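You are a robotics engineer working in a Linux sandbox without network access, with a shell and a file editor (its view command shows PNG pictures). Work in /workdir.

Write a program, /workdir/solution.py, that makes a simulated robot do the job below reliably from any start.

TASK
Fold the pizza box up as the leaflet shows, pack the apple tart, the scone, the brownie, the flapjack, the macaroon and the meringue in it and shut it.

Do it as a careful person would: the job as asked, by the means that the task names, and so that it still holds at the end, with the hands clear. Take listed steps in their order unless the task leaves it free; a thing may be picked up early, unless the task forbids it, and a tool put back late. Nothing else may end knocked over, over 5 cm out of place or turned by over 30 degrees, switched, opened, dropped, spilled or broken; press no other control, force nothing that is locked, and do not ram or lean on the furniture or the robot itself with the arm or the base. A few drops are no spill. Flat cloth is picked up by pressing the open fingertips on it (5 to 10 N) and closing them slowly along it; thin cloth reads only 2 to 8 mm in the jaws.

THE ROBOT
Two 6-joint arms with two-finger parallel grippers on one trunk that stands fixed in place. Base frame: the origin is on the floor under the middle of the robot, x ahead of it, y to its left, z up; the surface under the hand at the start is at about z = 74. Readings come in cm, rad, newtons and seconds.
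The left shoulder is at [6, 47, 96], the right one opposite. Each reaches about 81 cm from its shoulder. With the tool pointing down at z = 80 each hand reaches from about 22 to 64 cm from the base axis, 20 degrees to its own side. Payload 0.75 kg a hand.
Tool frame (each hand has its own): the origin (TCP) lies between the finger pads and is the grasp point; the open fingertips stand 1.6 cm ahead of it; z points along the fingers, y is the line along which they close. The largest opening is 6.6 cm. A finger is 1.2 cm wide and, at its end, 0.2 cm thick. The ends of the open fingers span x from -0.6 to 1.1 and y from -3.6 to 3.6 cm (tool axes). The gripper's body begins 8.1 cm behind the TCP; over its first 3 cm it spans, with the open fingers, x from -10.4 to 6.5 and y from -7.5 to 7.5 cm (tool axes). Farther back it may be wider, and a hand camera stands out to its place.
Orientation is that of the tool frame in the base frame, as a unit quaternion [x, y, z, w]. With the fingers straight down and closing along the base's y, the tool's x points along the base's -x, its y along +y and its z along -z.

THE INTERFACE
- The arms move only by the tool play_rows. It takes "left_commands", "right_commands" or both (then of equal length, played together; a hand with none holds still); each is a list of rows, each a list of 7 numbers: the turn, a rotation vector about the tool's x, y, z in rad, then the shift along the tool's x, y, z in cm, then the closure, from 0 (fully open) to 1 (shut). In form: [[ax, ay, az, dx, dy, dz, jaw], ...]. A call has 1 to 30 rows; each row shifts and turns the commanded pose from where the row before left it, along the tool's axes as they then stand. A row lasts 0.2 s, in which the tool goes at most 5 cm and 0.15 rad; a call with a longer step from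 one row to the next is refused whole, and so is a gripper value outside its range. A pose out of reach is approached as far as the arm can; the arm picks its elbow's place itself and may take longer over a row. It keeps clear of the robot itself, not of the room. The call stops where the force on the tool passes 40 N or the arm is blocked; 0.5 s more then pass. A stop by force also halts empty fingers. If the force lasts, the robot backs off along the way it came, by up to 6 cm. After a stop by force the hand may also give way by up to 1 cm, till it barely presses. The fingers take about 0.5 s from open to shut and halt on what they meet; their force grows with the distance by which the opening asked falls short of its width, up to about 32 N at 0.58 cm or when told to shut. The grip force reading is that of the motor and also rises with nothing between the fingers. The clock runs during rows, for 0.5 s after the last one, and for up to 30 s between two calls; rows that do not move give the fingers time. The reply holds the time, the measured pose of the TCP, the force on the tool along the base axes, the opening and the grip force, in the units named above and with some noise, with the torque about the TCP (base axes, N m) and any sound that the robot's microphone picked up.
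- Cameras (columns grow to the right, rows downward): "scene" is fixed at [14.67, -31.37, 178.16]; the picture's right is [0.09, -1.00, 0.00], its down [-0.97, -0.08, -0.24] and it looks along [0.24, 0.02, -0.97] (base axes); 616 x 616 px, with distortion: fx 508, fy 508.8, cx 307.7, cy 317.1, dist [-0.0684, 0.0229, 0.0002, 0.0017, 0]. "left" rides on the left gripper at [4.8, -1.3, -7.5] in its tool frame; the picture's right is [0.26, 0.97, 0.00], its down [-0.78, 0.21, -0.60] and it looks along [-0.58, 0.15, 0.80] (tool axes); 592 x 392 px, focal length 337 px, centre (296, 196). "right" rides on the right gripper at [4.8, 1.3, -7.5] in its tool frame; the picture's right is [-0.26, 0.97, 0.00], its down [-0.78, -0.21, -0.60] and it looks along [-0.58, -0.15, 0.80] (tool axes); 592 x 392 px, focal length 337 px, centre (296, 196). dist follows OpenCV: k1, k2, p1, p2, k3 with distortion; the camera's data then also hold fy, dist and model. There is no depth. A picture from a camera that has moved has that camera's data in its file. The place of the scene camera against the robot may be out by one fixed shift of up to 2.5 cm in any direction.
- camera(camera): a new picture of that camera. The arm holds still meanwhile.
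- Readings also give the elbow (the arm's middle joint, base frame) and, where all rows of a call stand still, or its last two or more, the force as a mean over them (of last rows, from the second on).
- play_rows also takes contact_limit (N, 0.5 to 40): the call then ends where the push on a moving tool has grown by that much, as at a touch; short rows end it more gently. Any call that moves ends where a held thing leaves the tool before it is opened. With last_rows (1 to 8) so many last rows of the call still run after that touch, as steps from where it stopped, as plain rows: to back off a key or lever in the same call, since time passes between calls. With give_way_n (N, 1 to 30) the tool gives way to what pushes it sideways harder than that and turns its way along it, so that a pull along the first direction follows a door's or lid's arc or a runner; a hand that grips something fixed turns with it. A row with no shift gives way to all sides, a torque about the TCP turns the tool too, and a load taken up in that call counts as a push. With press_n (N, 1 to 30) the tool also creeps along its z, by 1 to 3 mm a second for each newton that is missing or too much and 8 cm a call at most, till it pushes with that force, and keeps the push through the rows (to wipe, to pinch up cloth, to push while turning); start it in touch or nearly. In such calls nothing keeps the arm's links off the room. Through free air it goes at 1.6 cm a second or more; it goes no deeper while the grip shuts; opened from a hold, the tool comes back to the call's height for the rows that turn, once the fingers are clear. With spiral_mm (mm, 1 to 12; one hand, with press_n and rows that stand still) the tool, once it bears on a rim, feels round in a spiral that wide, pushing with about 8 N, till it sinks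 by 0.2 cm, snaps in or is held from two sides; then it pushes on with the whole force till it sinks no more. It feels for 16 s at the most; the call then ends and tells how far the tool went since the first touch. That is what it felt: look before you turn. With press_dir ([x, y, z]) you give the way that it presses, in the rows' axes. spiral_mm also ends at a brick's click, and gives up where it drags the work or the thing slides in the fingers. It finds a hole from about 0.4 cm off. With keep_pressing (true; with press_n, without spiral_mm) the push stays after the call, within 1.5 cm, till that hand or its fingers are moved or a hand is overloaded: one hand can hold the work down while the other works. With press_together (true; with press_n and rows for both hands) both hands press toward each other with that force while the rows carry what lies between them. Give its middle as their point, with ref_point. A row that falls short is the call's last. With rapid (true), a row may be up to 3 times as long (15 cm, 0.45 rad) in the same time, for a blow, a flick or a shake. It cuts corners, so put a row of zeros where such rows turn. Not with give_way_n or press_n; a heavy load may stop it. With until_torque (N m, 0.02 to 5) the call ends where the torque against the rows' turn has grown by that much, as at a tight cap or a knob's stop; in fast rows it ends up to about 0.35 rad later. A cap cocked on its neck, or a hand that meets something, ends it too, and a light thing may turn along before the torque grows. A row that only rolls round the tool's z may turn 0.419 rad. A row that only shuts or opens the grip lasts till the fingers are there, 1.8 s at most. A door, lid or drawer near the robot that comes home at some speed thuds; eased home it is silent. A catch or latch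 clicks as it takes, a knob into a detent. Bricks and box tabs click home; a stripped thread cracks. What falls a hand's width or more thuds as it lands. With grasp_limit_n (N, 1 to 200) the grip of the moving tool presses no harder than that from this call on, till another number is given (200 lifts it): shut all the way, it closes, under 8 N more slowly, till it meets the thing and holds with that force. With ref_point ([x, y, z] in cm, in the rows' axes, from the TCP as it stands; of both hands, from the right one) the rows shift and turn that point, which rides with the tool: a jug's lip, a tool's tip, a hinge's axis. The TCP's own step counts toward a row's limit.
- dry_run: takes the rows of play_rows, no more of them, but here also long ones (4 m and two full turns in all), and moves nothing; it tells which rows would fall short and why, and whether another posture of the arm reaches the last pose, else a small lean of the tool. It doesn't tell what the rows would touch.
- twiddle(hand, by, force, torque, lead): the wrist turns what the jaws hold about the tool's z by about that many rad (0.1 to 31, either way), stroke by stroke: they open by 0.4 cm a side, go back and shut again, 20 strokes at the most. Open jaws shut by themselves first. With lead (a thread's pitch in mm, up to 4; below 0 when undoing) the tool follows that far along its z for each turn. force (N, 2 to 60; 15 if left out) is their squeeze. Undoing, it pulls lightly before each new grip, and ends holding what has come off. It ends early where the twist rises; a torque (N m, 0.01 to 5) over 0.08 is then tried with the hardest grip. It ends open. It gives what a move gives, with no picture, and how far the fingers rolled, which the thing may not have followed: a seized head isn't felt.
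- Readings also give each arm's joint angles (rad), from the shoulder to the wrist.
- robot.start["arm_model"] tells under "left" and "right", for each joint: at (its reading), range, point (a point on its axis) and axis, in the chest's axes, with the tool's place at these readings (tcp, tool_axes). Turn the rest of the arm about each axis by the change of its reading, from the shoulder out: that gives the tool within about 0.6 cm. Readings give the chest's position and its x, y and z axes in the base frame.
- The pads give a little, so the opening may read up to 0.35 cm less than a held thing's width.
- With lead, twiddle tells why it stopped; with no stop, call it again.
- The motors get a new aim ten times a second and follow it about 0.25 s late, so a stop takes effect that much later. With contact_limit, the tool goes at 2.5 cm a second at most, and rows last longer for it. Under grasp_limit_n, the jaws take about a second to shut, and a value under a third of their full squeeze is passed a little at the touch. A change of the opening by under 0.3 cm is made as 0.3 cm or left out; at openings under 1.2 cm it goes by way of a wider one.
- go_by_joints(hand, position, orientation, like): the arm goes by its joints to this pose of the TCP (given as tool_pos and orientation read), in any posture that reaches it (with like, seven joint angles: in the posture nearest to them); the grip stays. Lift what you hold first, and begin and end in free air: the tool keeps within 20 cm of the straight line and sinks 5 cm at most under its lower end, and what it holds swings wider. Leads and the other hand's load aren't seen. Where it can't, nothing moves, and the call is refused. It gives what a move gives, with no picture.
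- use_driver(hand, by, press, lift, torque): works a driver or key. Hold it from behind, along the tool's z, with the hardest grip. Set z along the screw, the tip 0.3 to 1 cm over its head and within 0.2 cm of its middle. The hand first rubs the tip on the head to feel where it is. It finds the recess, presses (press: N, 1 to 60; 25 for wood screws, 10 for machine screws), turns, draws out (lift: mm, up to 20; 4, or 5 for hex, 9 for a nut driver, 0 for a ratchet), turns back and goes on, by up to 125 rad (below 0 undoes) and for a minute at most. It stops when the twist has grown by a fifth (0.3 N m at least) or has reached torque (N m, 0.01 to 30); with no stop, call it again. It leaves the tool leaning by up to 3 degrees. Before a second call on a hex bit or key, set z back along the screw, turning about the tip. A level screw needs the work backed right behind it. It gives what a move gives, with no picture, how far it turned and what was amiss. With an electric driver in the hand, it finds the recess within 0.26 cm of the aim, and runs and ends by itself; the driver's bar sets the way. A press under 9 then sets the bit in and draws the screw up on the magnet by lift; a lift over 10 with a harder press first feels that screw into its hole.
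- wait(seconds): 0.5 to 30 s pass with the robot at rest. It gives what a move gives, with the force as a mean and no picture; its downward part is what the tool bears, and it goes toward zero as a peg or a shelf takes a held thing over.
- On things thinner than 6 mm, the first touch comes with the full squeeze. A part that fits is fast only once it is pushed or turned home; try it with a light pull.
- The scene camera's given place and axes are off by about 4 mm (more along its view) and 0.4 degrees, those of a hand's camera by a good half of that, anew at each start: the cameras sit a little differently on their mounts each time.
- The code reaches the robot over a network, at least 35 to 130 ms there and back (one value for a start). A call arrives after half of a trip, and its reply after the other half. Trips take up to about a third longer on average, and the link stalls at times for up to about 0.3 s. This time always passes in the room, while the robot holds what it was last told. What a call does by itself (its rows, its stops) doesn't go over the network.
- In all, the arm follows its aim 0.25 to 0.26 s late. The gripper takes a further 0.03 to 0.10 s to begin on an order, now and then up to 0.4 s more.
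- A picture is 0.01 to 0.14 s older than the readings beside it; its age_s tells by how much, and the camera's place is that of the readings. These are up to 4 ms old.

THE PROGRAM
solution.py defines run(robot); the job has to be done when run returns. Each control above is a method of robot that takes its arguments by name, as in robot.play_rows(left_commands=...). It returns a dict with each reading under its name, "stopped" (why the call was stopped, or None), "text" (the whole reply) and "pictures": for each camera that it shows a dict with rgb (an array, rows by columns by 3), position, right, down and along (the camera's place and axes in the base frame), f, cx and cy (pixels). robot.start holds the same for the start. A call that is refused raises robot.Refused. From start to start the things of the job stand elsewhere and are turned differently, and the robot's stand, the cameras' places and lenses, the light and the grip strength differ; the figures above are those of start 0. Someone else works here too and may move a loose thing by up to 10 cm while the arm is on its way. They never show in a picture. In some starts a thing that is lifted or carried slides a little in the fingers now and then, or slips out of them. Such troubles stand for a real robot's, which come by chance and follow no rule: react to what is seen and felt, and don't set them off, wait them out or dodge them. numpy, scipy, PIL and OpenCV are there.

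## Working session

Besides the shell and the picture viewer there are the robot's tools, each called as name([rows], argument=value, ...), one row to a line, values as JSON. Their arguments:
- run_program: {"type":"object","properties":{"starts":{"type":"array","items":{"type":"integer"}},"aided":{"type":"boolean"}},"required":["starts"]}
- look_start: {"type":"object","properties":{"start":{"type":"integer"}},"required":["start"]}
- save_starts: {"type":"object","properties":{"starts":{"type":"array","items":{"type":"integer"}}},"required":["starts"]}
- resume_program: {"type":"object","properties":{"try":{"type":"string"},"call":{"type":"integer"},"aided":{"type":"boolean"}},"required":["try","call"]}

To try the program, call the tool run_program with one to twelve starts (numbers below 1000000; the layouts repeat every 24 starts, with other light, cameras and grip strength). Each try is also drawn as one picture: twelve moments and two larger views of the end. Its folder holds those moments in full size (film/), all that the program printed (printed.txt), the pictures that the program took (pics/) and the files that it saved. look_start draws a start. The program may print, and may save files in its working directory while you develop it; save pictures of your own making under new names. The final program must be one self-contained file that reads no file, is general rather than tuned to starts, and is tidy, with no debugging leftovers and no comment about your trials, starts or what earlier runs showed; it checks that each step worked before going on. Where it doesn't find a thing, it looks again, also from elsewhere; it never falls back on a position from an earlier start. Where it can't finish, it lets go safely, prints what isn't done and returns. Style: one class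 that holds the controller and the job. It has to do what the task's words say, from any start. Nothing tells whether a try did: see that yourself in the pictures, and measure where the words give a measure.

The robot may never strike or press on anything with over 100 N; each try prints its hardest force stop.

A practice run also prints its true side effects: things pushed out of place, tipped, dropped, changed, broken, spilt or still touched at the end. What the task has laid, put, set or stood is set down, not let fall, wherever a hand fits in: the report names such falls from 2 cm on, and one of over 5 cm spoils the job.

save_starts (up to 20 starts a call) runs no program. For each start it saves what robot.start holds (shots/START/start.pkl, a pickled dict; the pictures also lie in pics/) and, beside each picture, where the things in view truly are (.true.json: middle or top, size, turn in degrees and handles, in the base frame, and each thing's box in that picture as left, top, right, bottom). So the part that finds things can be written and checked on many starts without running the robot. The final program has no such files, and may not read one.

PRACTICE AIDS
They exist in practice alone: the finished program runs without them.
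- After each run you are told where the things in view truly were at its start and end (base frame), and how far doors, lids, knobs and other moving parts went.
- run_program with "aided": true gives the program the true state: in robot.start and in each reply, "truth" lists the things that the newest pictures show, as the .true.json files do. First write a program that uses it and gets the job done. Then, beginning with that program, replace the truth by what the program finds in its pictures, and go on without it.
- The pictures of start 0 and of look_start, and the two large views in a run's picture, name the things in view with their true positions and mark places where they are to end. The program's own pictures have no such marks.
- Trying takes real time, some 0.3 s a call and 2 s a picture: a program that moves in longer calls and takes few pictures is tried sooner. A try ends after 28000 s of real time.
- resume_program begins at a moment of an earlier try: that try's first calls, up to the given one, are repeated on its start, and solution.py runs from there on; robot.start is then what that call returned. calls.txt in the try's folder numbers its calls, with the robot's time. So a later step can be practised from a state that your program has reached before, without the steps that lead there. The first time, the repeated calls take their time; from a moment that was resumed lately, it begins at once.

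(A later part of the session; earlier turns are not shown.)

```bash
cd /workdir; ls; wc -l src/*.py tmp/*.py dev/*; cat build.py
```

```text
build.py
dev
pics
runs
shots
solution.py
src
start0
tmp
   292 src/a_head.py
   155 src/b_ctrl.py
   250 src/c_see.py
   352 src/d_fold.py
   100 src/dev.py
     4 tmp/H.py
   102 tmp/L.py
    28 tmp/bun.py
    25 tmp/bun2.py
   248 tmp/c_job_old2.py
   266 tmp/c_job_old3.py
    16 tmp/cal1.py
    22 tmp/cal2.py
    38 tmp/cal3.py
    13 tmp/e.py
    21 tmp/id.py
    62 tmp/lid.py
    16 tmp/mos.py
    13 tmp/mos2.py
   261 tmp/old_c_job.py
    59 tmp/old_d_pack.py
    21 tmp/pack.py
     9 tmp/t.py
    62 tmp/tuck.py
    29 dev/V.py
    30 dev/kin.py
     4 dev/lg.sh
    40 dev/lib0.py
    72 dev/lib1.py
    11 dev/mont.py
    18 dev/vis0.py
  2639 total
"""build.py experiment.py [run_dir mark]"""
import sys,glob,base64,pickle
src=''.join(open(f).read() for f in sorted(glob.glob('/workdir/src/[a-z]_*.py')))
if sys.argv[1]=='final':
    src+=open('/workdir/src/run.py').read()
else:
    st=None
    if len(sys.argv)>2:
        raw=open(glob.glob(f'/workdir/runs/{sys.argv[2]}*/mark_{sys.argv[3]}.pkl')[0],'rb').read(); st=base64.b64encode(raw).decode()
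        print('resume call',pickle.loads(raw)[0])
    src+=open('/workdir/src/dev.py').read()+f'STATE={st!r}\n'+open(sys.argv[1]).read()
open('/workdir/solution.py','w').write(src); compile(src,'solution.py','exec')
```

```bash
cd /workdir; cat src/a_head.py src/b_ctrl.py
```

```text
"""Folds a pizza box from its flat blank, packs six pastries in it and shuts it."""
import itertools
import math
from typing import NamedTuple

import cv2
import numpy as np
from scipy import ndimage, optimize
from scipy.spatial.transform import Rotation

TABLE = 74.0
CARD = 0.3
WALL_TOP = 0.67
OPEN = 6.6              # widest opening of the jaws
TIP = 1.6               # the fingertips stand this far ahead of the TCP
HANDS = ("left", "right")
X, Y, UP = np.eye(3)
NEAR = (0 * X, 2.5 * X, -2.5 * X, 2.5 * Y, -2.5 * Y)
DOWN = np.diag([-1.0, 1.0, -1.0])

UPPER_ARM, FOREARM, HAND, ELBOW_OFFSET = 30.594, 30.0, 19.97, 0.1974
JOINT_RANGE = np.array([[-3.054, 3.054], [-1.815, 1.222], [0.035, 3.107],
                        [-3.054, 3.054], [-1.833, 2.199], [-3.054, 3.054]])
JOINT_LAG = np.array([1.5, 11.0, 7.0, 3.0, 3.0, 3.5]) * 1e-3    # rad by which friction holds each joint back
JOINT_GIVE = np.array([11.0, 3.2, 5.2, 12.0, 5.5, 15.0]) * 1e-3  # rad by which each yields to 1 N m
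FLANGE = np.array([[0.0, 0, 1], [0, 1, 0], [-1, 0, 0]])
# How far an arm may be from its model: the joints' zeros, the shoulder's place and tilt, the camera's place and turn.
ARM_DOUBT = np.array([0.02] * 3 + [0.06] * 3 + [0.7, 0.7, 0.3] + [0.006] * 2 + [0.15] * 3 + [0.004] * 3)


def vec(*values):
    return np.array(values, float)


def unit(v):
    return v / np.linalg.norm(v)


def sind(degrees):
    return math.sin(math.radians(degrees))


def cosd(degrees):
    return math.cos(math.radians(degrees))


def spin(rotation_vector):
    return cv2.Rodrigues(np.asarray(rotation_vector, float))[0]


def turn(axis, degrees):
    return spin(axis * math.radians(degrees))


def rotvec(matrix):
    return Rotation.from_matrix(matrix).as_rotvec()


def wrap(degrees, period=360):
    return (degrees + period / 2) % period - period / 2


def heading(v):
    return math.degrees(math.atan2(v[1], v[0]))


def mirror(hand):
    return 1 if hand == "right" else -1


def shoulder(hand):
    return vec(6, -47 * mirror(hand), 96)


def forward_kinematics(q, hand):
    m, pitch = mirror(hand), q[1] + q[2] - math.pi / 2
    waist = spin(UP * m * q[0])
    wrist = shoulder(hand) + waist @ vec(UPPER_ARM * math.sin(q[1] + ELBOW_OFFSET) + FOREARM * math.cos(pitch), 0,
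                                         UPPER_ARM * math.cos(q[1] + ELBOW_OFFSET) - FOREARM * math.sin(pitch))
    axes = waist @ spin(Y * pitch) @ spin(X * m * q[3]) @ spin(Y * q[4]) @ spin(X * m * q[5]) @ FLANGE
    return wrist + HAND * axes[:, 2], axes


def inverse_kinematics(place, axes, hand, near=None):
    """Joint angles for a tool pose, nearest to `near`; None where the wrist is out of reach."""
    m, wrist = mirror(hand), place - HAND * axes[:, 2] - shoulder(hand)
    waist, radius, span = math.atan2(wrist[1], wrist[0]), math.hypot(*wrist[:2]), np.linalg.norm(wrist)
    if not 2 < span < UPPER_ARM + FOREARM - 1e-3:
        return None
    lean = math.atan2(radius, wrist[2]) - math.acos((UPPER_ARM ** 2 + span ** 2 - FOREARM ** 2) / (2 * UPPER_ARM * span))
    pitch = math.atan2(UPPER_ARM * math.cos(lean) - wrist[2], radius - UPPER_ARM * math.sin(lean))
    rest = (spin(UP * waist) @ spin(Y * pitch)).T @ axes @ FLANGE.T
    q = vec(m * waist, lean - ELBOW_OFFSET, pitch - lean + ELBOW_OFFSET + math.pi / 2,
            m * math.atan2(rest[1, 0], -rest[2, 0]), math.acos(np.clip(rest[0, 0], -1, 1)),
            m * math.atan2(rest[0, 1], rest[0, 2]))
    if near is None:
        return q
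    postures = [q, q * vec(1, 1, 1, 1, -1, 1) + vec(0, 0, 0, math.pi, 0, math.pi)]
    for posture in postures:
        posture[[3, 5]] += 2 * math.pi * np.round((near - posture)[[3, 5]] / (2 * math.pi))
    return min(postures, key=lambda posture: np.abs(posture - near).sum())


def true_pose(q, hand, errors):
    """Where the tool is at these joint readings on an arm with these errors."""
    (place, axes), tilt = forward_kinematics(q + errors[:6], hand), spin(vec(*errors[9:11], 0))
    return shoulder(hand) + errors[6:9] + tilt @ (place - shoulder(hand)), tilt @ axes


def joint_margin(q):
    return -1.0 if q is None else float(np.minimum(q - JOINT_RANGE[:, 0], JOINT_RANGE[:, 1] - q).min())


def gravity_sag(q):
    """How far the shoulder and the elbow come to rest below their command."""
    pitch = q[1] + q[2] - math.pi / 2
    from_elbow = FOREARM * math.cos(pitch) + 10 * math.cos(pitch + q[4])
    return vec(0, 4.5e-4 * (UPPER_ARM * math.sin(q[1] + ELBOW_OFFSET) + from_elbow), 2e-4 * from_elbow, 0, 0, 0)


def joint_strain(q, hand, push):
    """How far the joints yield when the fingertips push with this force (N)."""
    def work(angles):
        place, axes = forward_kinematics(angles, hand)
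        return (place + TIP * axes[:, 2]) @ push / 100

    if not push.any():
        return np.zeros(6)
    return JOINT_GIVE * vec(*((work(q + 1e-4 * one) - work(q)) / 1e-4 for one in np.eye(6)))


PARKED = {"left": (vec(32, 35, 100), DOWN), "right": (vec(24, -76, 104), turn(UP, -60) @ DOWN)}


def aim(place, axes, opening=None, push=0.0):
    """A waypoint: the pose of the TCP, the opening (None keeps it) and the fingertips' push (a number: downward)."""
    return place, axes, opening, -UP * push if np.isscalar(push) else push


class Panel(NamedTuple):
    """A part of the flat blank, in the box's frame: x to its right side, y toward the lid."""
    parent: str
    crease: tuple       # a point on the crease by which it hangs on its parent
    out: float          # the heading from that crease across the panel
    outline: tuple

    @property
    def width(self):
        return float(((np.array(self.outline) - self.crease) @ vec(cosd(self.out), sind(self.out))).max())


def across(parent, *half):
    """A panel that spans the blank's middle line, from the right half of its outline."""
    return Panel(parent, (0, half[0][1]), math.copysign(90, half[-1][1] - half[0][1]),
                 (*half, *((-x, y) for x, y in half[::-1])))


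def pair(name, parent, crease, out, *outline):
    """A panel of the right half and its mirror image."""
    return {f"{side} {name}": Panel(parent.format(side), (sign * crease[0], crease[1]), 90 + sign * (out - 90),
                                    tuple((sign * x, y) for x, y in outline)) for side, sign in (("right", 1), ("left", -1))}


PANELS = {
    "base": across(None, (9.65, -10.17), (9.65, 10.16)),
    **pair("side", "base", (9.65, 0), 0, (9.65, -9.82), (14.65, -9.82), (14.65, 9.82), (9.65, 9.82)),
    **pair("front ear", "{} side", (9.65, -9.82), -90, (9.95, -9.82), (14.5, -9.82), (14.5, -13.9), (13.4, -15.85), (9.95, -15.85)),
    **pair("back ear", "{} side", (9.65, 9.82), 90, (9.95, 9.82), (14.5, 9.82), (14.5, 13.65), (13.4, 15.6), (9.95, 15.6)),
    "front wall": across("base", (9.8, -10.17), (9.8, -15.17)),
    "wall top": across("front wall", (9.4, -15.17), (9.4, -15.84)),
    "inner wall": across("wall top", (9.35, -15.84), (9.2, -20.7)),
    **pair("tab", "inner wall", (5.3, -20.7), -90, (3.6, -20.7), (7.1, -20.7), (6.9, -21.0), (3.8, -21.0)),
    "back wall": across("base", (9.7, 10.16), (9.7, 15.23)),
    "lid": across("back wall", (9.24, 15.23), (9.24, 34.6)),
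    **pair("wing", "lid", (9.24, 26.5), 0,
           (9.24, 15.7), (10.1, 16.0), (11.15, 16.8), (12.35, 18.3), (13.4, 20.35), (13.4, 32.2), (9.24, 33.8)),
    "flap": across("lid", (8.7, 34.6), (7.6, 38.68)),
}
SIDES, FRONT = ("right side", "left side"), ("front wall", "wall top", "inner wall")


def panel_frames(angles):
    """For each panel the turn and the shift that take it from the flat blank to its folded place."""
    frames = {"base": (np.eye(3), np.zeros(3))}
    for name, (parent, crease, out, _) in list(PANELS.items())[1:]:
        hinge, fold = vec(*crease, CARD / 2), turn(vec(sind(out), -cosd(out), 0), angles[name])
        axes, shift = frames[parent]
        frames[name] = axes @ fold, shift + axes @ (hinge - fold @ hinge)
    return frames


def hanging_on(creases):
    """For each panel, whether it moves with one of these creases."""
    moves = {None: False}
    for name, panel in PANELS.items():
        moves[name] = name in creases or moves[panel.parent]
    return np.array([moves[name] for name in PANELS])


def panel_edges(outline):
    """The start, the end and the outward normal of each edge of an outline."""
    corners = np.array([(*corner, 0) for corner in outline], float)
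    ends = np.roll(corners, -1, axis=0)
    normals = np.cross(ends - corners, UP) / np.linalg.norm(ends - corners, axis=1, keepdims=True)
    return corners, ends, normals * np.sign(np.sum(normals * (corners - corners.mean(0)), axis=1, keepdims=True))


def rim_points(spacing=0.5):
    """Points along the edges of all panels: the panel's number, the place and the outward normal of each."""
    points = [(number, start + (end - start) * part, normal) for number, panel in enumerate(PANELS.values())
              for start, end, normal in zip(*panel_edges(panel.outline))
              for count in [math.ceil(np.linalg.norm(end - start) / spacing)] for part in (np.arange(count) + 0.5) / count]
    return tuple(np.array(column) for column in zip(*points))


EDGES = {name: panel_edges(panel.outline) for name, panel in PANELS.items()}
RIM_PANEL, RIM_PLACE, RIM_NORMAL = rim_points()


def pinhole(picture):
    """The picture without its lens's distortion, as the logarithm of each colour."""
    f, centre = picture["f"], vec(picture["cx"], picture["cy"])
    rgb = np.ascontiguousarray(picture["rgb"], np.float32)
    if "dist" in picture:
        lens, plain = (np.array([[f, 0, centre[0]], [0, fy, centre[1]], [0, 0, 1]]) for fy in (picture["fy"], f))
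        rgb = cv2.undistort(rgb, lens, np.array(picture["dist"], float), None, plain)
    axes = Rotation.from_matrix(np.column_stack([picture[name] for name in ("right", "down", "along")])).as_matrix()
    return View(np.log(cv2.GaussianBlur(rgb, (0, 0), 0.8) + 6), np.array(picture["position"], float), axes, f, centre)


class View(NamedTuple):
    colours: np.ndarray
    place: np.ndarray
    axes: np.ndarray
    f: float
    centre: np.ndarray

    def pixels(self, points):
        local = (points - self.place) @ self.axes
        return self.centre + self.f * local[..., :2] / np.maximum(local[..., 2:], 0.5)

    def rays(self, pixels):
        rays = np.concatenate([(pixels - self.centre) / self.f, np.ones_like(pixels[..., :1])], axis=-1) @ self.axes.T
        return rays / np.linalg.norm(rays, axis=-1, keepdims=True)

    def seen_from(self, axes, origin):
        """The same view with the camera's place given in another frame."""
        return self._replace(place=(self.place - origin) @ axes, axes=axes.T @ self.axes)


class Fit(NamedTuple):
    """The box as one picture shows it, and the edge points that were found: on the box, in the picture, and their normals."""
    pose: tuple
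    angles: dict
    quality: float
    points: np.ndarray
    pixels: np.ndarray
    normals: np.ndarray


def sample(image, pixels):
    pixels = pixels.astype(np.float32)
    return cv2.remap(image, pixels[..., 0], pixels[..., 1], cv2.INTER_LINEAR, borderValue=[math.nan] * 4)


class Pastry(NamedTuple):
    spot: np.ndarray
    round: bool
    length: float
    width: float
    yaw: float

    def distance(self, point):
        """How far a point lies from the pastry's rim, seen from above."""
        local = np.abs(turn(UP, -self.yaw) @ (point - self.spot))[:2]
        if self.round:
            return float(np.linalg.norm(local)) - self.width / 2
        return float(np.linalg.norm(np.maximum(local - (self.length / 2, self.width / 2), 0)))


class Unfinished(Exception):
    """A step of the job could not be done."""


class PizzaBoxJob:

    def __init__(self, robot):
        self.robot = robot
        self.clicks = 0
        self.centre, self.yaw, self.angles = vec(45, -30, TABLE), 0.0, dict.fromkeys(PANELS, 0.0)
        self.scene_error = np.zeros(3)
        self.start_arms()

    # ---------------------------------------------------------------- the arms

    def start_arms(self):
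        self.reading = self.robot.start
        self.closure = dict.fromkeys(HANDS, 0.0)
        self.errors = {hand: np.zeros(len(ARM_DOUBT)) for hand in HANDS}
        self.drag = {hand: np.zeros(6) for hand in HANDS}       # which way each joint last moved
        self.goal, self.command, self.was, self.mount = {}, {}, {}, {}
        for hand in HANDS:
            place, axes = self.read_pose(hand)
            self.mount[hand] = pinhole(self.reading["pictures"][hand]).seen_from(axes, place)
            self.was[hand] = self.joints(hand)
            self.rebase(hand)

    def read_pose(self, hand):
        return (np.array(self.reading[hand + "_tool_pos"], float),
                Rotation.from_quat(self.reading[hand + "_orientation"]).as_matrix())

    def joints(self, hand="right"):
        listed = np.delete(np.array(self.reading[hand + "_joint angles"], float), 2)
        exact = inverse_kinematics(*self.read_pose(hand), hand, listed)
        return listed if exact is None or np.abs(exact - listed).max() > 0.03 else exact

    def pose(self, hand="right"):
        return true_pose(self.joints(hand), hand, self.errors[hand])

    def fingertip(self, finger, hand="right"):
        place, axes = self.pose(hand)
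        return place + axes @ vec(0, finger * self.opening(hand) / 2, TIP)

    def opening(self, hand="right"):
        return self.reading[hand + "_opening"]

    def force(self, hand="right"):
        return np.array(self.reading.get(hand + "_mean force", self.reading[hand + "_wrist_force"]), float)

    def posture(self, place, axes, hand="right", near=None):
        """The joint readings at which the tool truly has this pose, or None."""
        errors = self.errors[hand]
        tilt = spin(vec(*errors[9:11], 0))
        q = inverse_kinematics(shoulder(hand) + (place - shoulder(hand) - errors[6:9]) @ tilt, tilt.T @ axes, hand,
                               None if near is None else near + errors[:6])
        return None if q is None else q - errors[:6]

    def solve(self, place, axes, hand, near=None):
        q = self.posture(place, axes, hand, near)
        if q is None:
            raise Unfinished("a place is out of the arm's reach")
        return q

    def strain(self, q, hand, push):
        return joint_strain(q + self.errors[hand][:6], hand, push)

    def command_for(self, q, hand):
        """The pose to command so that the soft joints come to rest at q."""
        return forward_kinematics(q - gravity_sag(q) + JOINT_LAG * self.drag[hand], hand)

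    def rebase(self, hand):
        """Takes a free hand's measured pose as the start of its next move."""
        q = self.joints(hand)
        told = inverse_kinematics(*self.command[hand], hand, q) if hand in self.command else None
        if told is not None:
            stood = np.abs(q - self.was[hand]) < 0.006
            self.drag[hand] = np.where(stood, np.clip((told + gravity_sag(q) - q) / JOINT_LAG, -1, 1), self.drag[hand])
        self.goal[hand] = (*self.pose(hand), np.zeros(3))
        self.command[hand] = self.command_for(q, hand)

    def feel(self, hand="right"):
        """Takes a pressing hand's measured pose and push as the start of its next move.

        Returns by how much the joints' command lies beyond what these two explain."""
        q, push = self.joints(hand), -self.force(hand)
        self.goal[hand] = (*self.pose(hand), push)
        told = inverse_kinematics(*self.command[hand], hand, q)
        return np.zeros(6) if told is None else told - q - self.strain(q, hand, push)

    def move(self, *waypoints, hand="right", step=3.0, swing=6.5, loaded=False, bias=None, **options):
        """Goes through the waypoints by at most step cm and swing degrees a row; tells whether nothing stopped it.

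        A loaded hand goes on from where it was told to be, a free one from where it is."""
        if not loaded:
            self.rebase(hand)
        (place, axes, push), sent, closure = self.goal[hand], self.command[hand], self.closure[hand]
        self.was[hand] = self.joints(hand)
        q = self.solve(place, axes, hand, self.was[hand])
        strained = q + self.strain(q, hand, push)
        rows, states = [], []
        for to_place, to_axes, opening, to_push in waypoints:
            to_closure = closure if opening is None else float(np.clip(1 - opening / OPEN, 0, 1))
            twist = rotvec(axes.T @ to_axes)
            count = math.ceil(max(np.linalg.norm(to_place - place) / step, math.degrees(np.linalg.norm(twist)) / swing,
                                  np.linalg.norm(to_push - push) / 8, 0.5) - 1e-6)
            for part in np.arange(1, count + 1) / count:
                goal = place + (to_place - place) * part, axes @ spin(twist * part), push + (to_push - push) * part
                q, before = self.solve(*goal[:2], hand, q), strained
                strained = q + self.strain(q, hand, goal[2])
                self.drag[hand] = np.clip(self.drag[hand] + (strained - before) / 0.003, -1, 1)
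                command = self.command_for(strained, hand) if bias is None else forward_kinematics(strained + bias, hand)
                jaw = closure + (to_closure - closure) * part
                roll, way = rotvec(sent[1].T @ command[1]), command[0] - sent[0]
                pieces = math.ceil(max(np.linalg.norm(roll) / 0.148, np.linalg.norm(way) / 4.9, 1))
                for _ in range(pieces):
                    rows.append([float(v) for v in (*(roll / pieces), *(sent[1].T @ way / pieces), jaw)])
                    sent = sent[0] + way / pieces, sent[1] @ spin(roll / pieces)
                    states.append((goal, sent, jaw, self.drag[hand]))
            place, axes, push, closure = to_place, to_axes, to_push, to_closure
        for first in range(0, len(rows), 30):
            batch = rows[first:first + 30]
            self.reading = self.robot.play_rows(**{hand + "_commands": batch}, **options)
            self.goal[hand], self.command[hand], self.closure[hand], self.drag[hand] = states[first + len(batch) - 1]
            self.clicks += self.reading["text"].count("click")
            if self.reading["stopped"] or "out of reach" in self.reading["text"]:
                self.goal[hand], self.command[hand] = (*self.pose(hand), np.zeros(3)), self.read_pose(hand)
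                self.drag[hand] = np.clip(gravity_sag(self.joints(hand)) / JOINT_LAG, -1, 1)
                if self.closure[hand] < 1:
                    self.closure[hand] = float(np.clip(1 - self.opening(hand) / OPEN, 0, 1))
                return False
        return True

    def settle(self, place, axes, hand="right", opening=None, within=0.15, **options):
        """Goes to a pose in free air and corrects what the joints fall short by."""
        for _ in range(3):
            self.move(aim(place, axes, opening), hand=hand, **options)
            if (np.linalg.norm(self.fingertip(0, hand) - place - TIP * axes[:, 2]) < within
                    and np.linalg.norm(rotvec(self.pose(hand)[1].T @ axes)) < 0.015):
                return

    def shift(self, by, hand="right", opening=None, **options):
        place, axes = self.goal[hand][:2] if options.get("loaded") else self.pose(hand)
        return self.move(aim(place + by, axes, opening), hand=hand, **options)

    def grip(self, opening, hand="right", **options):
        place, axes, push = self.goal[hand]
        return self.move(aim(place, axes, opening, push), hand=hand, loaded=True, **options)

    def pause(self, seconds):
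        self.reading = self.robot.wait(seconds=seconds)

    def travel(self, place, axes, hand="right", opening=None, floor=9.5):
        """Goes to a pose through the air, by the joints, with the TCP at least floor cm over the table."""
        now, now_axes = self.pose(hand)
        start, end = (vec(*p[:2], max(p[2], TABLE + floor)) for p in (now, place))
        first, last = self.solve(start, now_axes, hand, self.joints(hand)), self.solve(end, axes, hand)
        way = [aim(start, now_axes)] if start[2] > now[2] + 0.1 else []
        count = math.ceil(max(np.abs(last - first).max() / 0.11, np.linalg.norm(end - start) / 3.5, 1))
        for part in np.arange(1, count + 1) / count:
            on_way, way_axes = true_pose(first + (last - first) * part, hand, self.errors[hand])
            on_way[2] = max(on_way[2], TABLE + floor)
            way.append(aim(on_way, way_axes, opening))
        return self.move(*way, aim(place, axes, opening), hand=hand, step=4.0, swing=7.5)

    def park(self, hand):
        """Takes a hand out of the other one's way and out of the scene camera's view of the work."""
        self.travel(*PARKED[hand], hand, floor=16)
```

```bash
cd /workdir; cat src/c_see.py
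```

```text
    # ---------------------------------------------------------------- seeing the box

    def at(self, x, y, z=0.0):
        return self.centre + turn(UP, self.yaw) @ vec(x, y, z)

    def camera_pose(self, q, hand, errors):
        (place, axes), mount = true_pose(q, hand, errors), self.mount[hand]
        return {"place": place + axes @ (mount.place + errors[11:14]), "axes": axes @ spin(errors[14:]) @ mount.axes}

    def view(self, camera):
        view = pinhole(self.robot.camera(camera=camera)["pictures"][camera])
        if camera == "scene":
            return view._replace(place=view.place + self.scene_error)
        return view._replace(**self.camera_pose(self.joints(camera), camera, self.errors[camera]))

    def view_of(self, focus, axes, hand, height):
        """A picture of a point, taken with the hand's axes as given and the fingertips this high; None if out of reach."""
        sight = axes @ unit(vec(-0.4, -0.1 * mirror(hand), 0.9))
        camera = axes @ self.mount[hand].place
        place = focus - camera - sight * (TABLE + height + TIP + camera[2] - focus[2]) / -sight[2]
        q = self.posture(place, axes, hand)
        if joint_margin(q) < 0.12 or q[2] < 0.35 or q[4] < 0.2 or place[0] < 26:
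            return None
        self.travel(place, axes, hand, opening=OPEN, floor=min(height, self.headroom()))
        self.pause(0.5)
        return self.view(hand)

    def headroom(self):
        """The height over the table at which the TCP passes over the box."""
        frames = panel_frames(self.angles)
        return max(9.5, self.folded(frames, np.arange(len(RIM_PANEL)), RIM_PLACE)[:, 2].max() + 4)

    def card_distance(self, view, frames, pixels):
        """How far from the camera the rays through these pixels meet the folded card."""
        rays, nearest = view.rays(pixels), np.full(len(pixels), np.inf)
        for name, (axes, shift) in frames.items():
            start, way, (corners, _, normals) = (view.place - shift) @ axes, rays @ axes, EDGES[name]
            for face in (0, CARD):
                distance = (face - start[2]) / np.where(np.abs(way[:, 2]) < 1e-6, 1e-6, way[:, 2])
                inside = ((start + way * distance[:, None]) @ normals.T <= np.sum(corners * normals, axis=1)).all(axis=1)
                nearest = np.where(inside & (distance > 0), np.minimum(nearest, distance), nearest)
        return nearest

    def folded(self, frames, which, points, shifted=True):
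        axes, shifts = (np.array(part)[RIM_PANEL[which]] for part in zip(*frames.values()))
        return np.einsum("nij,nj->ni", axes, points) + shifts * shifted

    def outline(self, view, angles):
        """The rim points that show as edges: their numbers, flat places, pixels and normals, and which have the table behind them."""
        frames, every = panel_frames(angles), np.arange(len(RIM_PANEL))
        places = self.folded(frames, every, RIM_PLACE)
        pixels = view.pixels(places)
        along, outward, face = (view.pixels(places + self.folded(frames, every, way, False)) - pixels for way in
                                (0.1 * np.cross(RIM_NORMAL, UP), 0.1 * RIM_NORMAL, np.tile(CARD * UP, (len(every), 1))))
        normals = along[:, ::-1] * (1, -1) / (np.linalg.norm(along, axis=1, keepdims=True) + 1e-9)
        normals *= np.where(np.sum(normals * outward, axis=1, keepdims=True) < 0, -1, 1)
        upper = np.sum(normals * face, axis=1, keepdims=True) > 0
        pixels, distance = pixels + upper * face, np.linalg.norm(places - view.place, axis=1)
        size = vec(*view.colours.shape[1::-1])
        which = np.flatnonzero((np.abs(pixels - size / 2) < size / 2 - 4).all(axis=1))
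        step = normals[which] * view.f / distance[which, None]
        before, behind, beyond = (self.card_distance(view, frames, pixels[which] + step * cm) - distance[which]
                                  for cm in (-0.06, 0.1, 0.45))
        shown = (before > -1) & (behind > 1.2) & (beyond > 1.2)
        which = which[shown]
        return (which, RIM_PLACE[which] + upper[which] * CARD * UP, pixels[which], normals[which],
                np.isinf(behind[shown]) & np.isinf(beyond[shown]))

    def edge_layers(self, view):
        """How yellow and how bright each pixel is; what the black fingers hide is left out."""
        red, green, blue = np.moveaxis(view.colours, -1, 0)
        layers = np.dstack([1.7 * green - blue - 0.7 * red, (red + green) / 2])
        dark = ((red < np.percentile(red, 85) - 1.05) & (layers[..., 0] < np.percentile(layers[..., 0], 85))).astype(np.uint8)
        fingers = cv2.dilate(cv2.morphologyEx(dark, cv2.MORPH_OPEN, np.ones((9, 9), np.uint8)), np.ones((9, 9), np.uint8))
        layers[fingers > 0] = math.nan
        return layers

    def edge_strength(self, layers, pixels, normals, on_table, reach):
        """How much of an edge there is at each whole pixel from -reach to reach along the normals."""
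        steps = np.arange(-reach - 2, reach + 3)[None, :, None]
        profile = np.mean([sample(layers, (pixels + side * normals[:, ::-1] * (1, -1))[:, None] + steps * normals[:, None])
                           for side in (-2, 0, 2)], axis=0)
        drop = (profile[:, :-4] + profile[:, 1:-3] - profile[:, 3:-1] - profile[:, 4:]) / 2
        return np.where(on_table[:, None], drop[..., 0] / 0.15, np.abs(drop[..., 1]) / 0.3)

    def fit_box(self, view, pivot, pose, angles, free, doubt, reaches, unknown=()):
        """Moves the box and the free creases till the model's edges lie on those of the picture.

        pose is the box's (axes, origin); it tips about the pivot. doubt is how far off the pose (cm, degrees) and each
        free crease may be. Panels that hang on an unknown crease are left out."""
        layers, change = self.edge_layers(view), np.zeros(len(doubt))

        def changed(by):
            tip = spin(np.radians(vec(*by[3:5], 0)))
            return ((tip @ turn(UP, by[5]) @ pose[0], pivot + tip @ (pose[1] + by[:3] - pivot)),
                    {**angles, **{name: angles[name] + more for name, more in zip(free, by[6:])}})

        def offsets(by):
            to_pose, to_angles = changed(by)
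            moved = view.seen_from(*to_pose).pixels(self.folded(panel_frames(to_angles), which, places))
            return np.sum((moved - pixels) * normals, axis=1)

        for reach in reaches:
            now_pose, now_angles = changed(change)
            which, places, pixels, normals, on_table = self.outline(view.seen_from(*now_pose), now_angles)
            if len(which) < 20:
                return Fit(pose, angles, 0.0, *np.zeros((3, 0)))
            strength = self.edge_strength(layers, pixels, normals, on_table, reach)
            clear = np.isfinite(strength[:, reach]) & ~hanging_on(unknown)[RIM_PANEL[which]]
            strength = np.nan_to_num(strength)
            best = np.argmax(strength[:, 1:-1] * (1 - 0.4 * np.linspace(-1, 1, 2 * reach - 1) ** 2), axis=1) + 1
            before, peak, after = (strength[np.arange(len(best)), best + side] for side in (-1, 0, 1))
            found = best - reach + np.clip((after - before) / np.maximum(4 * peak - 2 * before - 2 * after, 1e-3), -1, 1)
            weight = np.clip((peak - 0.25) / 0.35, 0, 1) * clear * np.where(on_table | (reach < 10), 1, 0.1)
            here = offsets(change)
            slopes = np.column_stack([(offsets(change + 0.01 * one) - here) / 0.01 for one in np.eye(len(doubt))])
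            step = np.zeros(len(doubt))
            for scale in np.geomspace(reach, max(reach / 6, 0.8), 6):
                robust = weight / (1 + ((found - here - slopes @ step) / scale) ** 2) / (4 * scale ** 2 + 4)
                step = np.linalg.solve(slopes.T @ (slopes * robust[:, None]) + np.diag(doubt ** -2.0),
                                       slopes.T @ (robust * (found - here)) - change / doubt ** 2)
            change += step
        matched = clear & (peak > 0.35) & (np.abs(found - here - slopes @ step) < 1.6)
        self._debug = pixels, normals, on_table, clear, matched, found - here - slopes @ step, which
        pose, angles = changed(change)
        return Fit(pose, angles, np.sum(matched & on_table) / (np.sum(clear & on_table) + 12),
                   self.folded(panel_frames(angles), which, places)[matched],
                   (pixels + found[:, None] * normals)[matched], normals[matched])

    def agreement(self, view, layers, angles):
        """How well the picture bears out the edges that the box would show with these crease angles."""
        _, _, pixels, normals, on_table = self.outline(view, angles)
        strength = self.edge_strength(layers, pixels, normals, on_table, 3) * (1 - np.linspace(-0.7, 0.7, 7) ** 2)
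        return float(np.nansum(np.clip(strength.max(axis=1), 0, 0.8) - 0.3))

    def read_box(self, view, focus, free):
        """The box's pose, and the angles of the free creases within their ranges, from a picture of a hand's camera."""
        doubt, layers, angles = vec(1.5, 1.5, 0.08, 0.15, 0.15, 4), self.edge_layers(view), dict(self.angles)
        fits = []
        for off in NEAR:
            pose = turn(UP, self.yaw), self.centre + off
            pose = self.fit_box(view, focus, pose, angles, [], doubt, (40, 24, 12, 6, 4), free).pose
            seen = view.seen_from(*pose)
            for name, (least, most) in [*free.items()] * min(len(free), 2):
                angles[name] = max(np.arange(least, most + 1, 3.0),
                                   key=lambda angle: self.agreement(seen, layers, {**angles, name: angle}))
            loose = np.concatenate([np.minimum(doubt, (0.4, 0.4, 1, 1, 1, 1)), np.full(len(free), 5.0)])
            fits.append(self.fit_box(view, focus, pose, angles, list(free), loose, (6, 4, 4)))
            if fits[-1].quality > 0.7:
                break
        return max(fits, key=lambda fit: fit.quality)

    def look(self, x, y, facing, free=(), hand="right", height=17):
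        """Measures the box anew, looking at its point (x, y) along the heading facing (in its own frame) or from elsewhere."""
        missed = 0
        for lean, more, higher in itertools.product((0, 15, 30), (0, 180, 45, -45, 90, -90), (0, 6)):
            focus, ahead = self.at(x, y), turn(UP, self.yaw + facing + more) @ X
            axes = turn(np.cross(unit(focus - shoulder(hand)), UP), lean) @ turn(UP, heading(ahead)) @ DOWN
            view = self.view_of(focus - 4 * ahead, axes, hand, height + higher)
            if view is None:
                continue
            fit = self.read_box(view, focus, dict(free))
            if self.accept(view, fit, focus, free):
                return self.adopt(fit)
            missed += 1
            if missed > 7:
                break
            if missed % 3 == 1:
                self.find_box(self.yaw + np.arange(-45, 46, 3))
        raise Unfinished("the box could not be made out")

    def accept(self, view, fit, focus, free):
        return fit.quality > 0.55

    def search_box(self, view, yaws):
        """Finds the box anywhere on the table in a picture of the scene camera."""
        cell, half = 0.5, 84
        ground = np.stack([*np.meshgrid(np.arange(20, 80, cell), np.arange(-80, 30, cell), indexing="ij")], axis=-1)
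        wide = np.pad(ground, ((half, half), (half, half), (0, 0)), "reflect", reflect_type="odd")
        yellow = sample(self.edge_layers(view)[..., 0], view.pixels(np.dstack([wide, np.full(wide.shape[:2], TABLE)])))
        card = np.nan_to_num(np.clip((yellow - np.nanpercentile(yellow[half:-half, half:-half], 30)) / 0.2, 0, 1), nan=0.3)
        seen = view.seen_from(turn(UP, self.yaw), self.centre)
        _, _, pixels, normals, on_table = self.outline(seen, self.angles)
        rays = [seen.rays((pixels + side * normals * seen.f / np.linalg.norm(seen.place))[on_table]) for side in (-0.8, 0.8)]
        inside, outside = (seen.place - way * seen.place[2] / way[:, 2:] for way in rays)
        found = []
        for yaw in yaws:
            pattern = np.zeros((2 * half + 1, 2 * half + 1), np.float32)
            for points, sign in ((inside, 1), (outside, -1)):
                cells = np.clip(np.round((points @ turn(UP, yaw).T)[:, :2] / cell).astype(int), -half, half) + half
                np.add.at(pattern, tuple(cells.T), sign)
            scores = cv2.matchTemplate(card, pattern, cv2.TM_CCORR)
            found.append((scores.max(), yaw, *ground[np.unravel_index(scores.argmax(), scores.shape)]))
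        _, yaw, x, y = max(found)
        centre = vec(x, y, TABLE)
        return self.fit_box(view, centre, (turn(UP, yaw), centre), self.angles, [], vec(1, 1, 1, 0.05, 0.05, 3), (8, 5, 4))

    def adopt(self, fit):
        self.centre, self.yaw, self.angles = vec(*fit.pose[1][:2], TABLE), heading(fit.pose[0][:, 0]), fit.angles

    def find_box(self, yaws):
        """Looks for the box with the scene camera, with the arms out of its way."""
        for hand in HANDS:
            self.park(hand)
        for _ in range(3):
            fit = self.search_box(self.view("scene"), yaws)
            if fit.quality > 0.4:
                return self.adopt(fit)
        raise Unfinished("the box was not found")

    def calibrate(self, hand, wanted):
        """Learns how far an arm and its camera are from their readings, from pictures of the flat blank."""
        sightings, missed = [], 0
        foci = ((0, 12), (0, -14), (8, 14), (-8, -12), (8, -12), (-8, 14), (0, 30))

        def misfit(unknown):
            errors, (x, y, yaw) = unknown[:-3] * ARM_DOUBT, unknown[-3:]
            pose = turn(UP, self.yaw + yaw), self.centre + vec(x, y, 0)
            gaps = [np.sum((self.mount[hand]._replace(**self.camera_pose(q, hand, errors)).seen_from(*pose).pixels(fit.points)
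                            - fit.pixels) * fit.normals, axis=1) for q, fit in sightings]
            return np.concatenate([*(np.arctan(gap) / 2 for gap in gaps), unknown[:-3], unknown[-3:] / (2 if hand == "right" else 0.01)])

        for number in range(400):
            focus = self.at(*foci[number % len(foci)])
            roll = heading(focus - shoulder(hand)) + wrap(137.5 * number, 250)
            lean = turn(turn(UP, 97 * number) @ X, (0, 25, 12)[number % 3])
            view = self.view_of(focus, lean @ turn(UP, roll) @ DOWN, hand, (24, 14, 19, 11)[number % 4] if sightings else 26)
            if view is None:
                continue
            doubt = vec(1.5, 1.5, 0.7, 4, 4, 5) / min(1 + len(sightings), 3)
            fit = max((self.fit_box(view, self.fingertip(0, hand), (turn(UP, self.yaw), self.centre + off), self.angles, [], doubt,
                                    (40, 24, 12, 6, 4, 4)) for off in ([0 * X] if sightings else NEAR)), key=lambda fit: fit.quality)
            self.tell(f"calibrate {number} quality {fit.quality:.2f} n {len(fit.points)}", hand)
            if fit.quality < 0.6:
                missed += 1
                if missed > 8:
                    break
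                if missed % 2 == 0:
                    self.find_box(np.arange(0, 360, 3))
                    sightings = []
                continue
            sightings.append((self.joints(hand), fit))
            unknown = np.concatenate([self.errors[hand] / ARM_DOUBT, np.zeros(3)])
            unknown = optimize.least_squares(misfit, unknown).x
            self.errors[hand] = unknown[:-3] * ARM_DOUBT
            self.centre, self.yaw = self.centre + vec(*unknown[-3:-1], 0), self.yaw + unknown[-1]
            if len(sightings) == wanted:
                return
        raise Unfinished(f"the {hand} hand's camera did not make out the blank")
```

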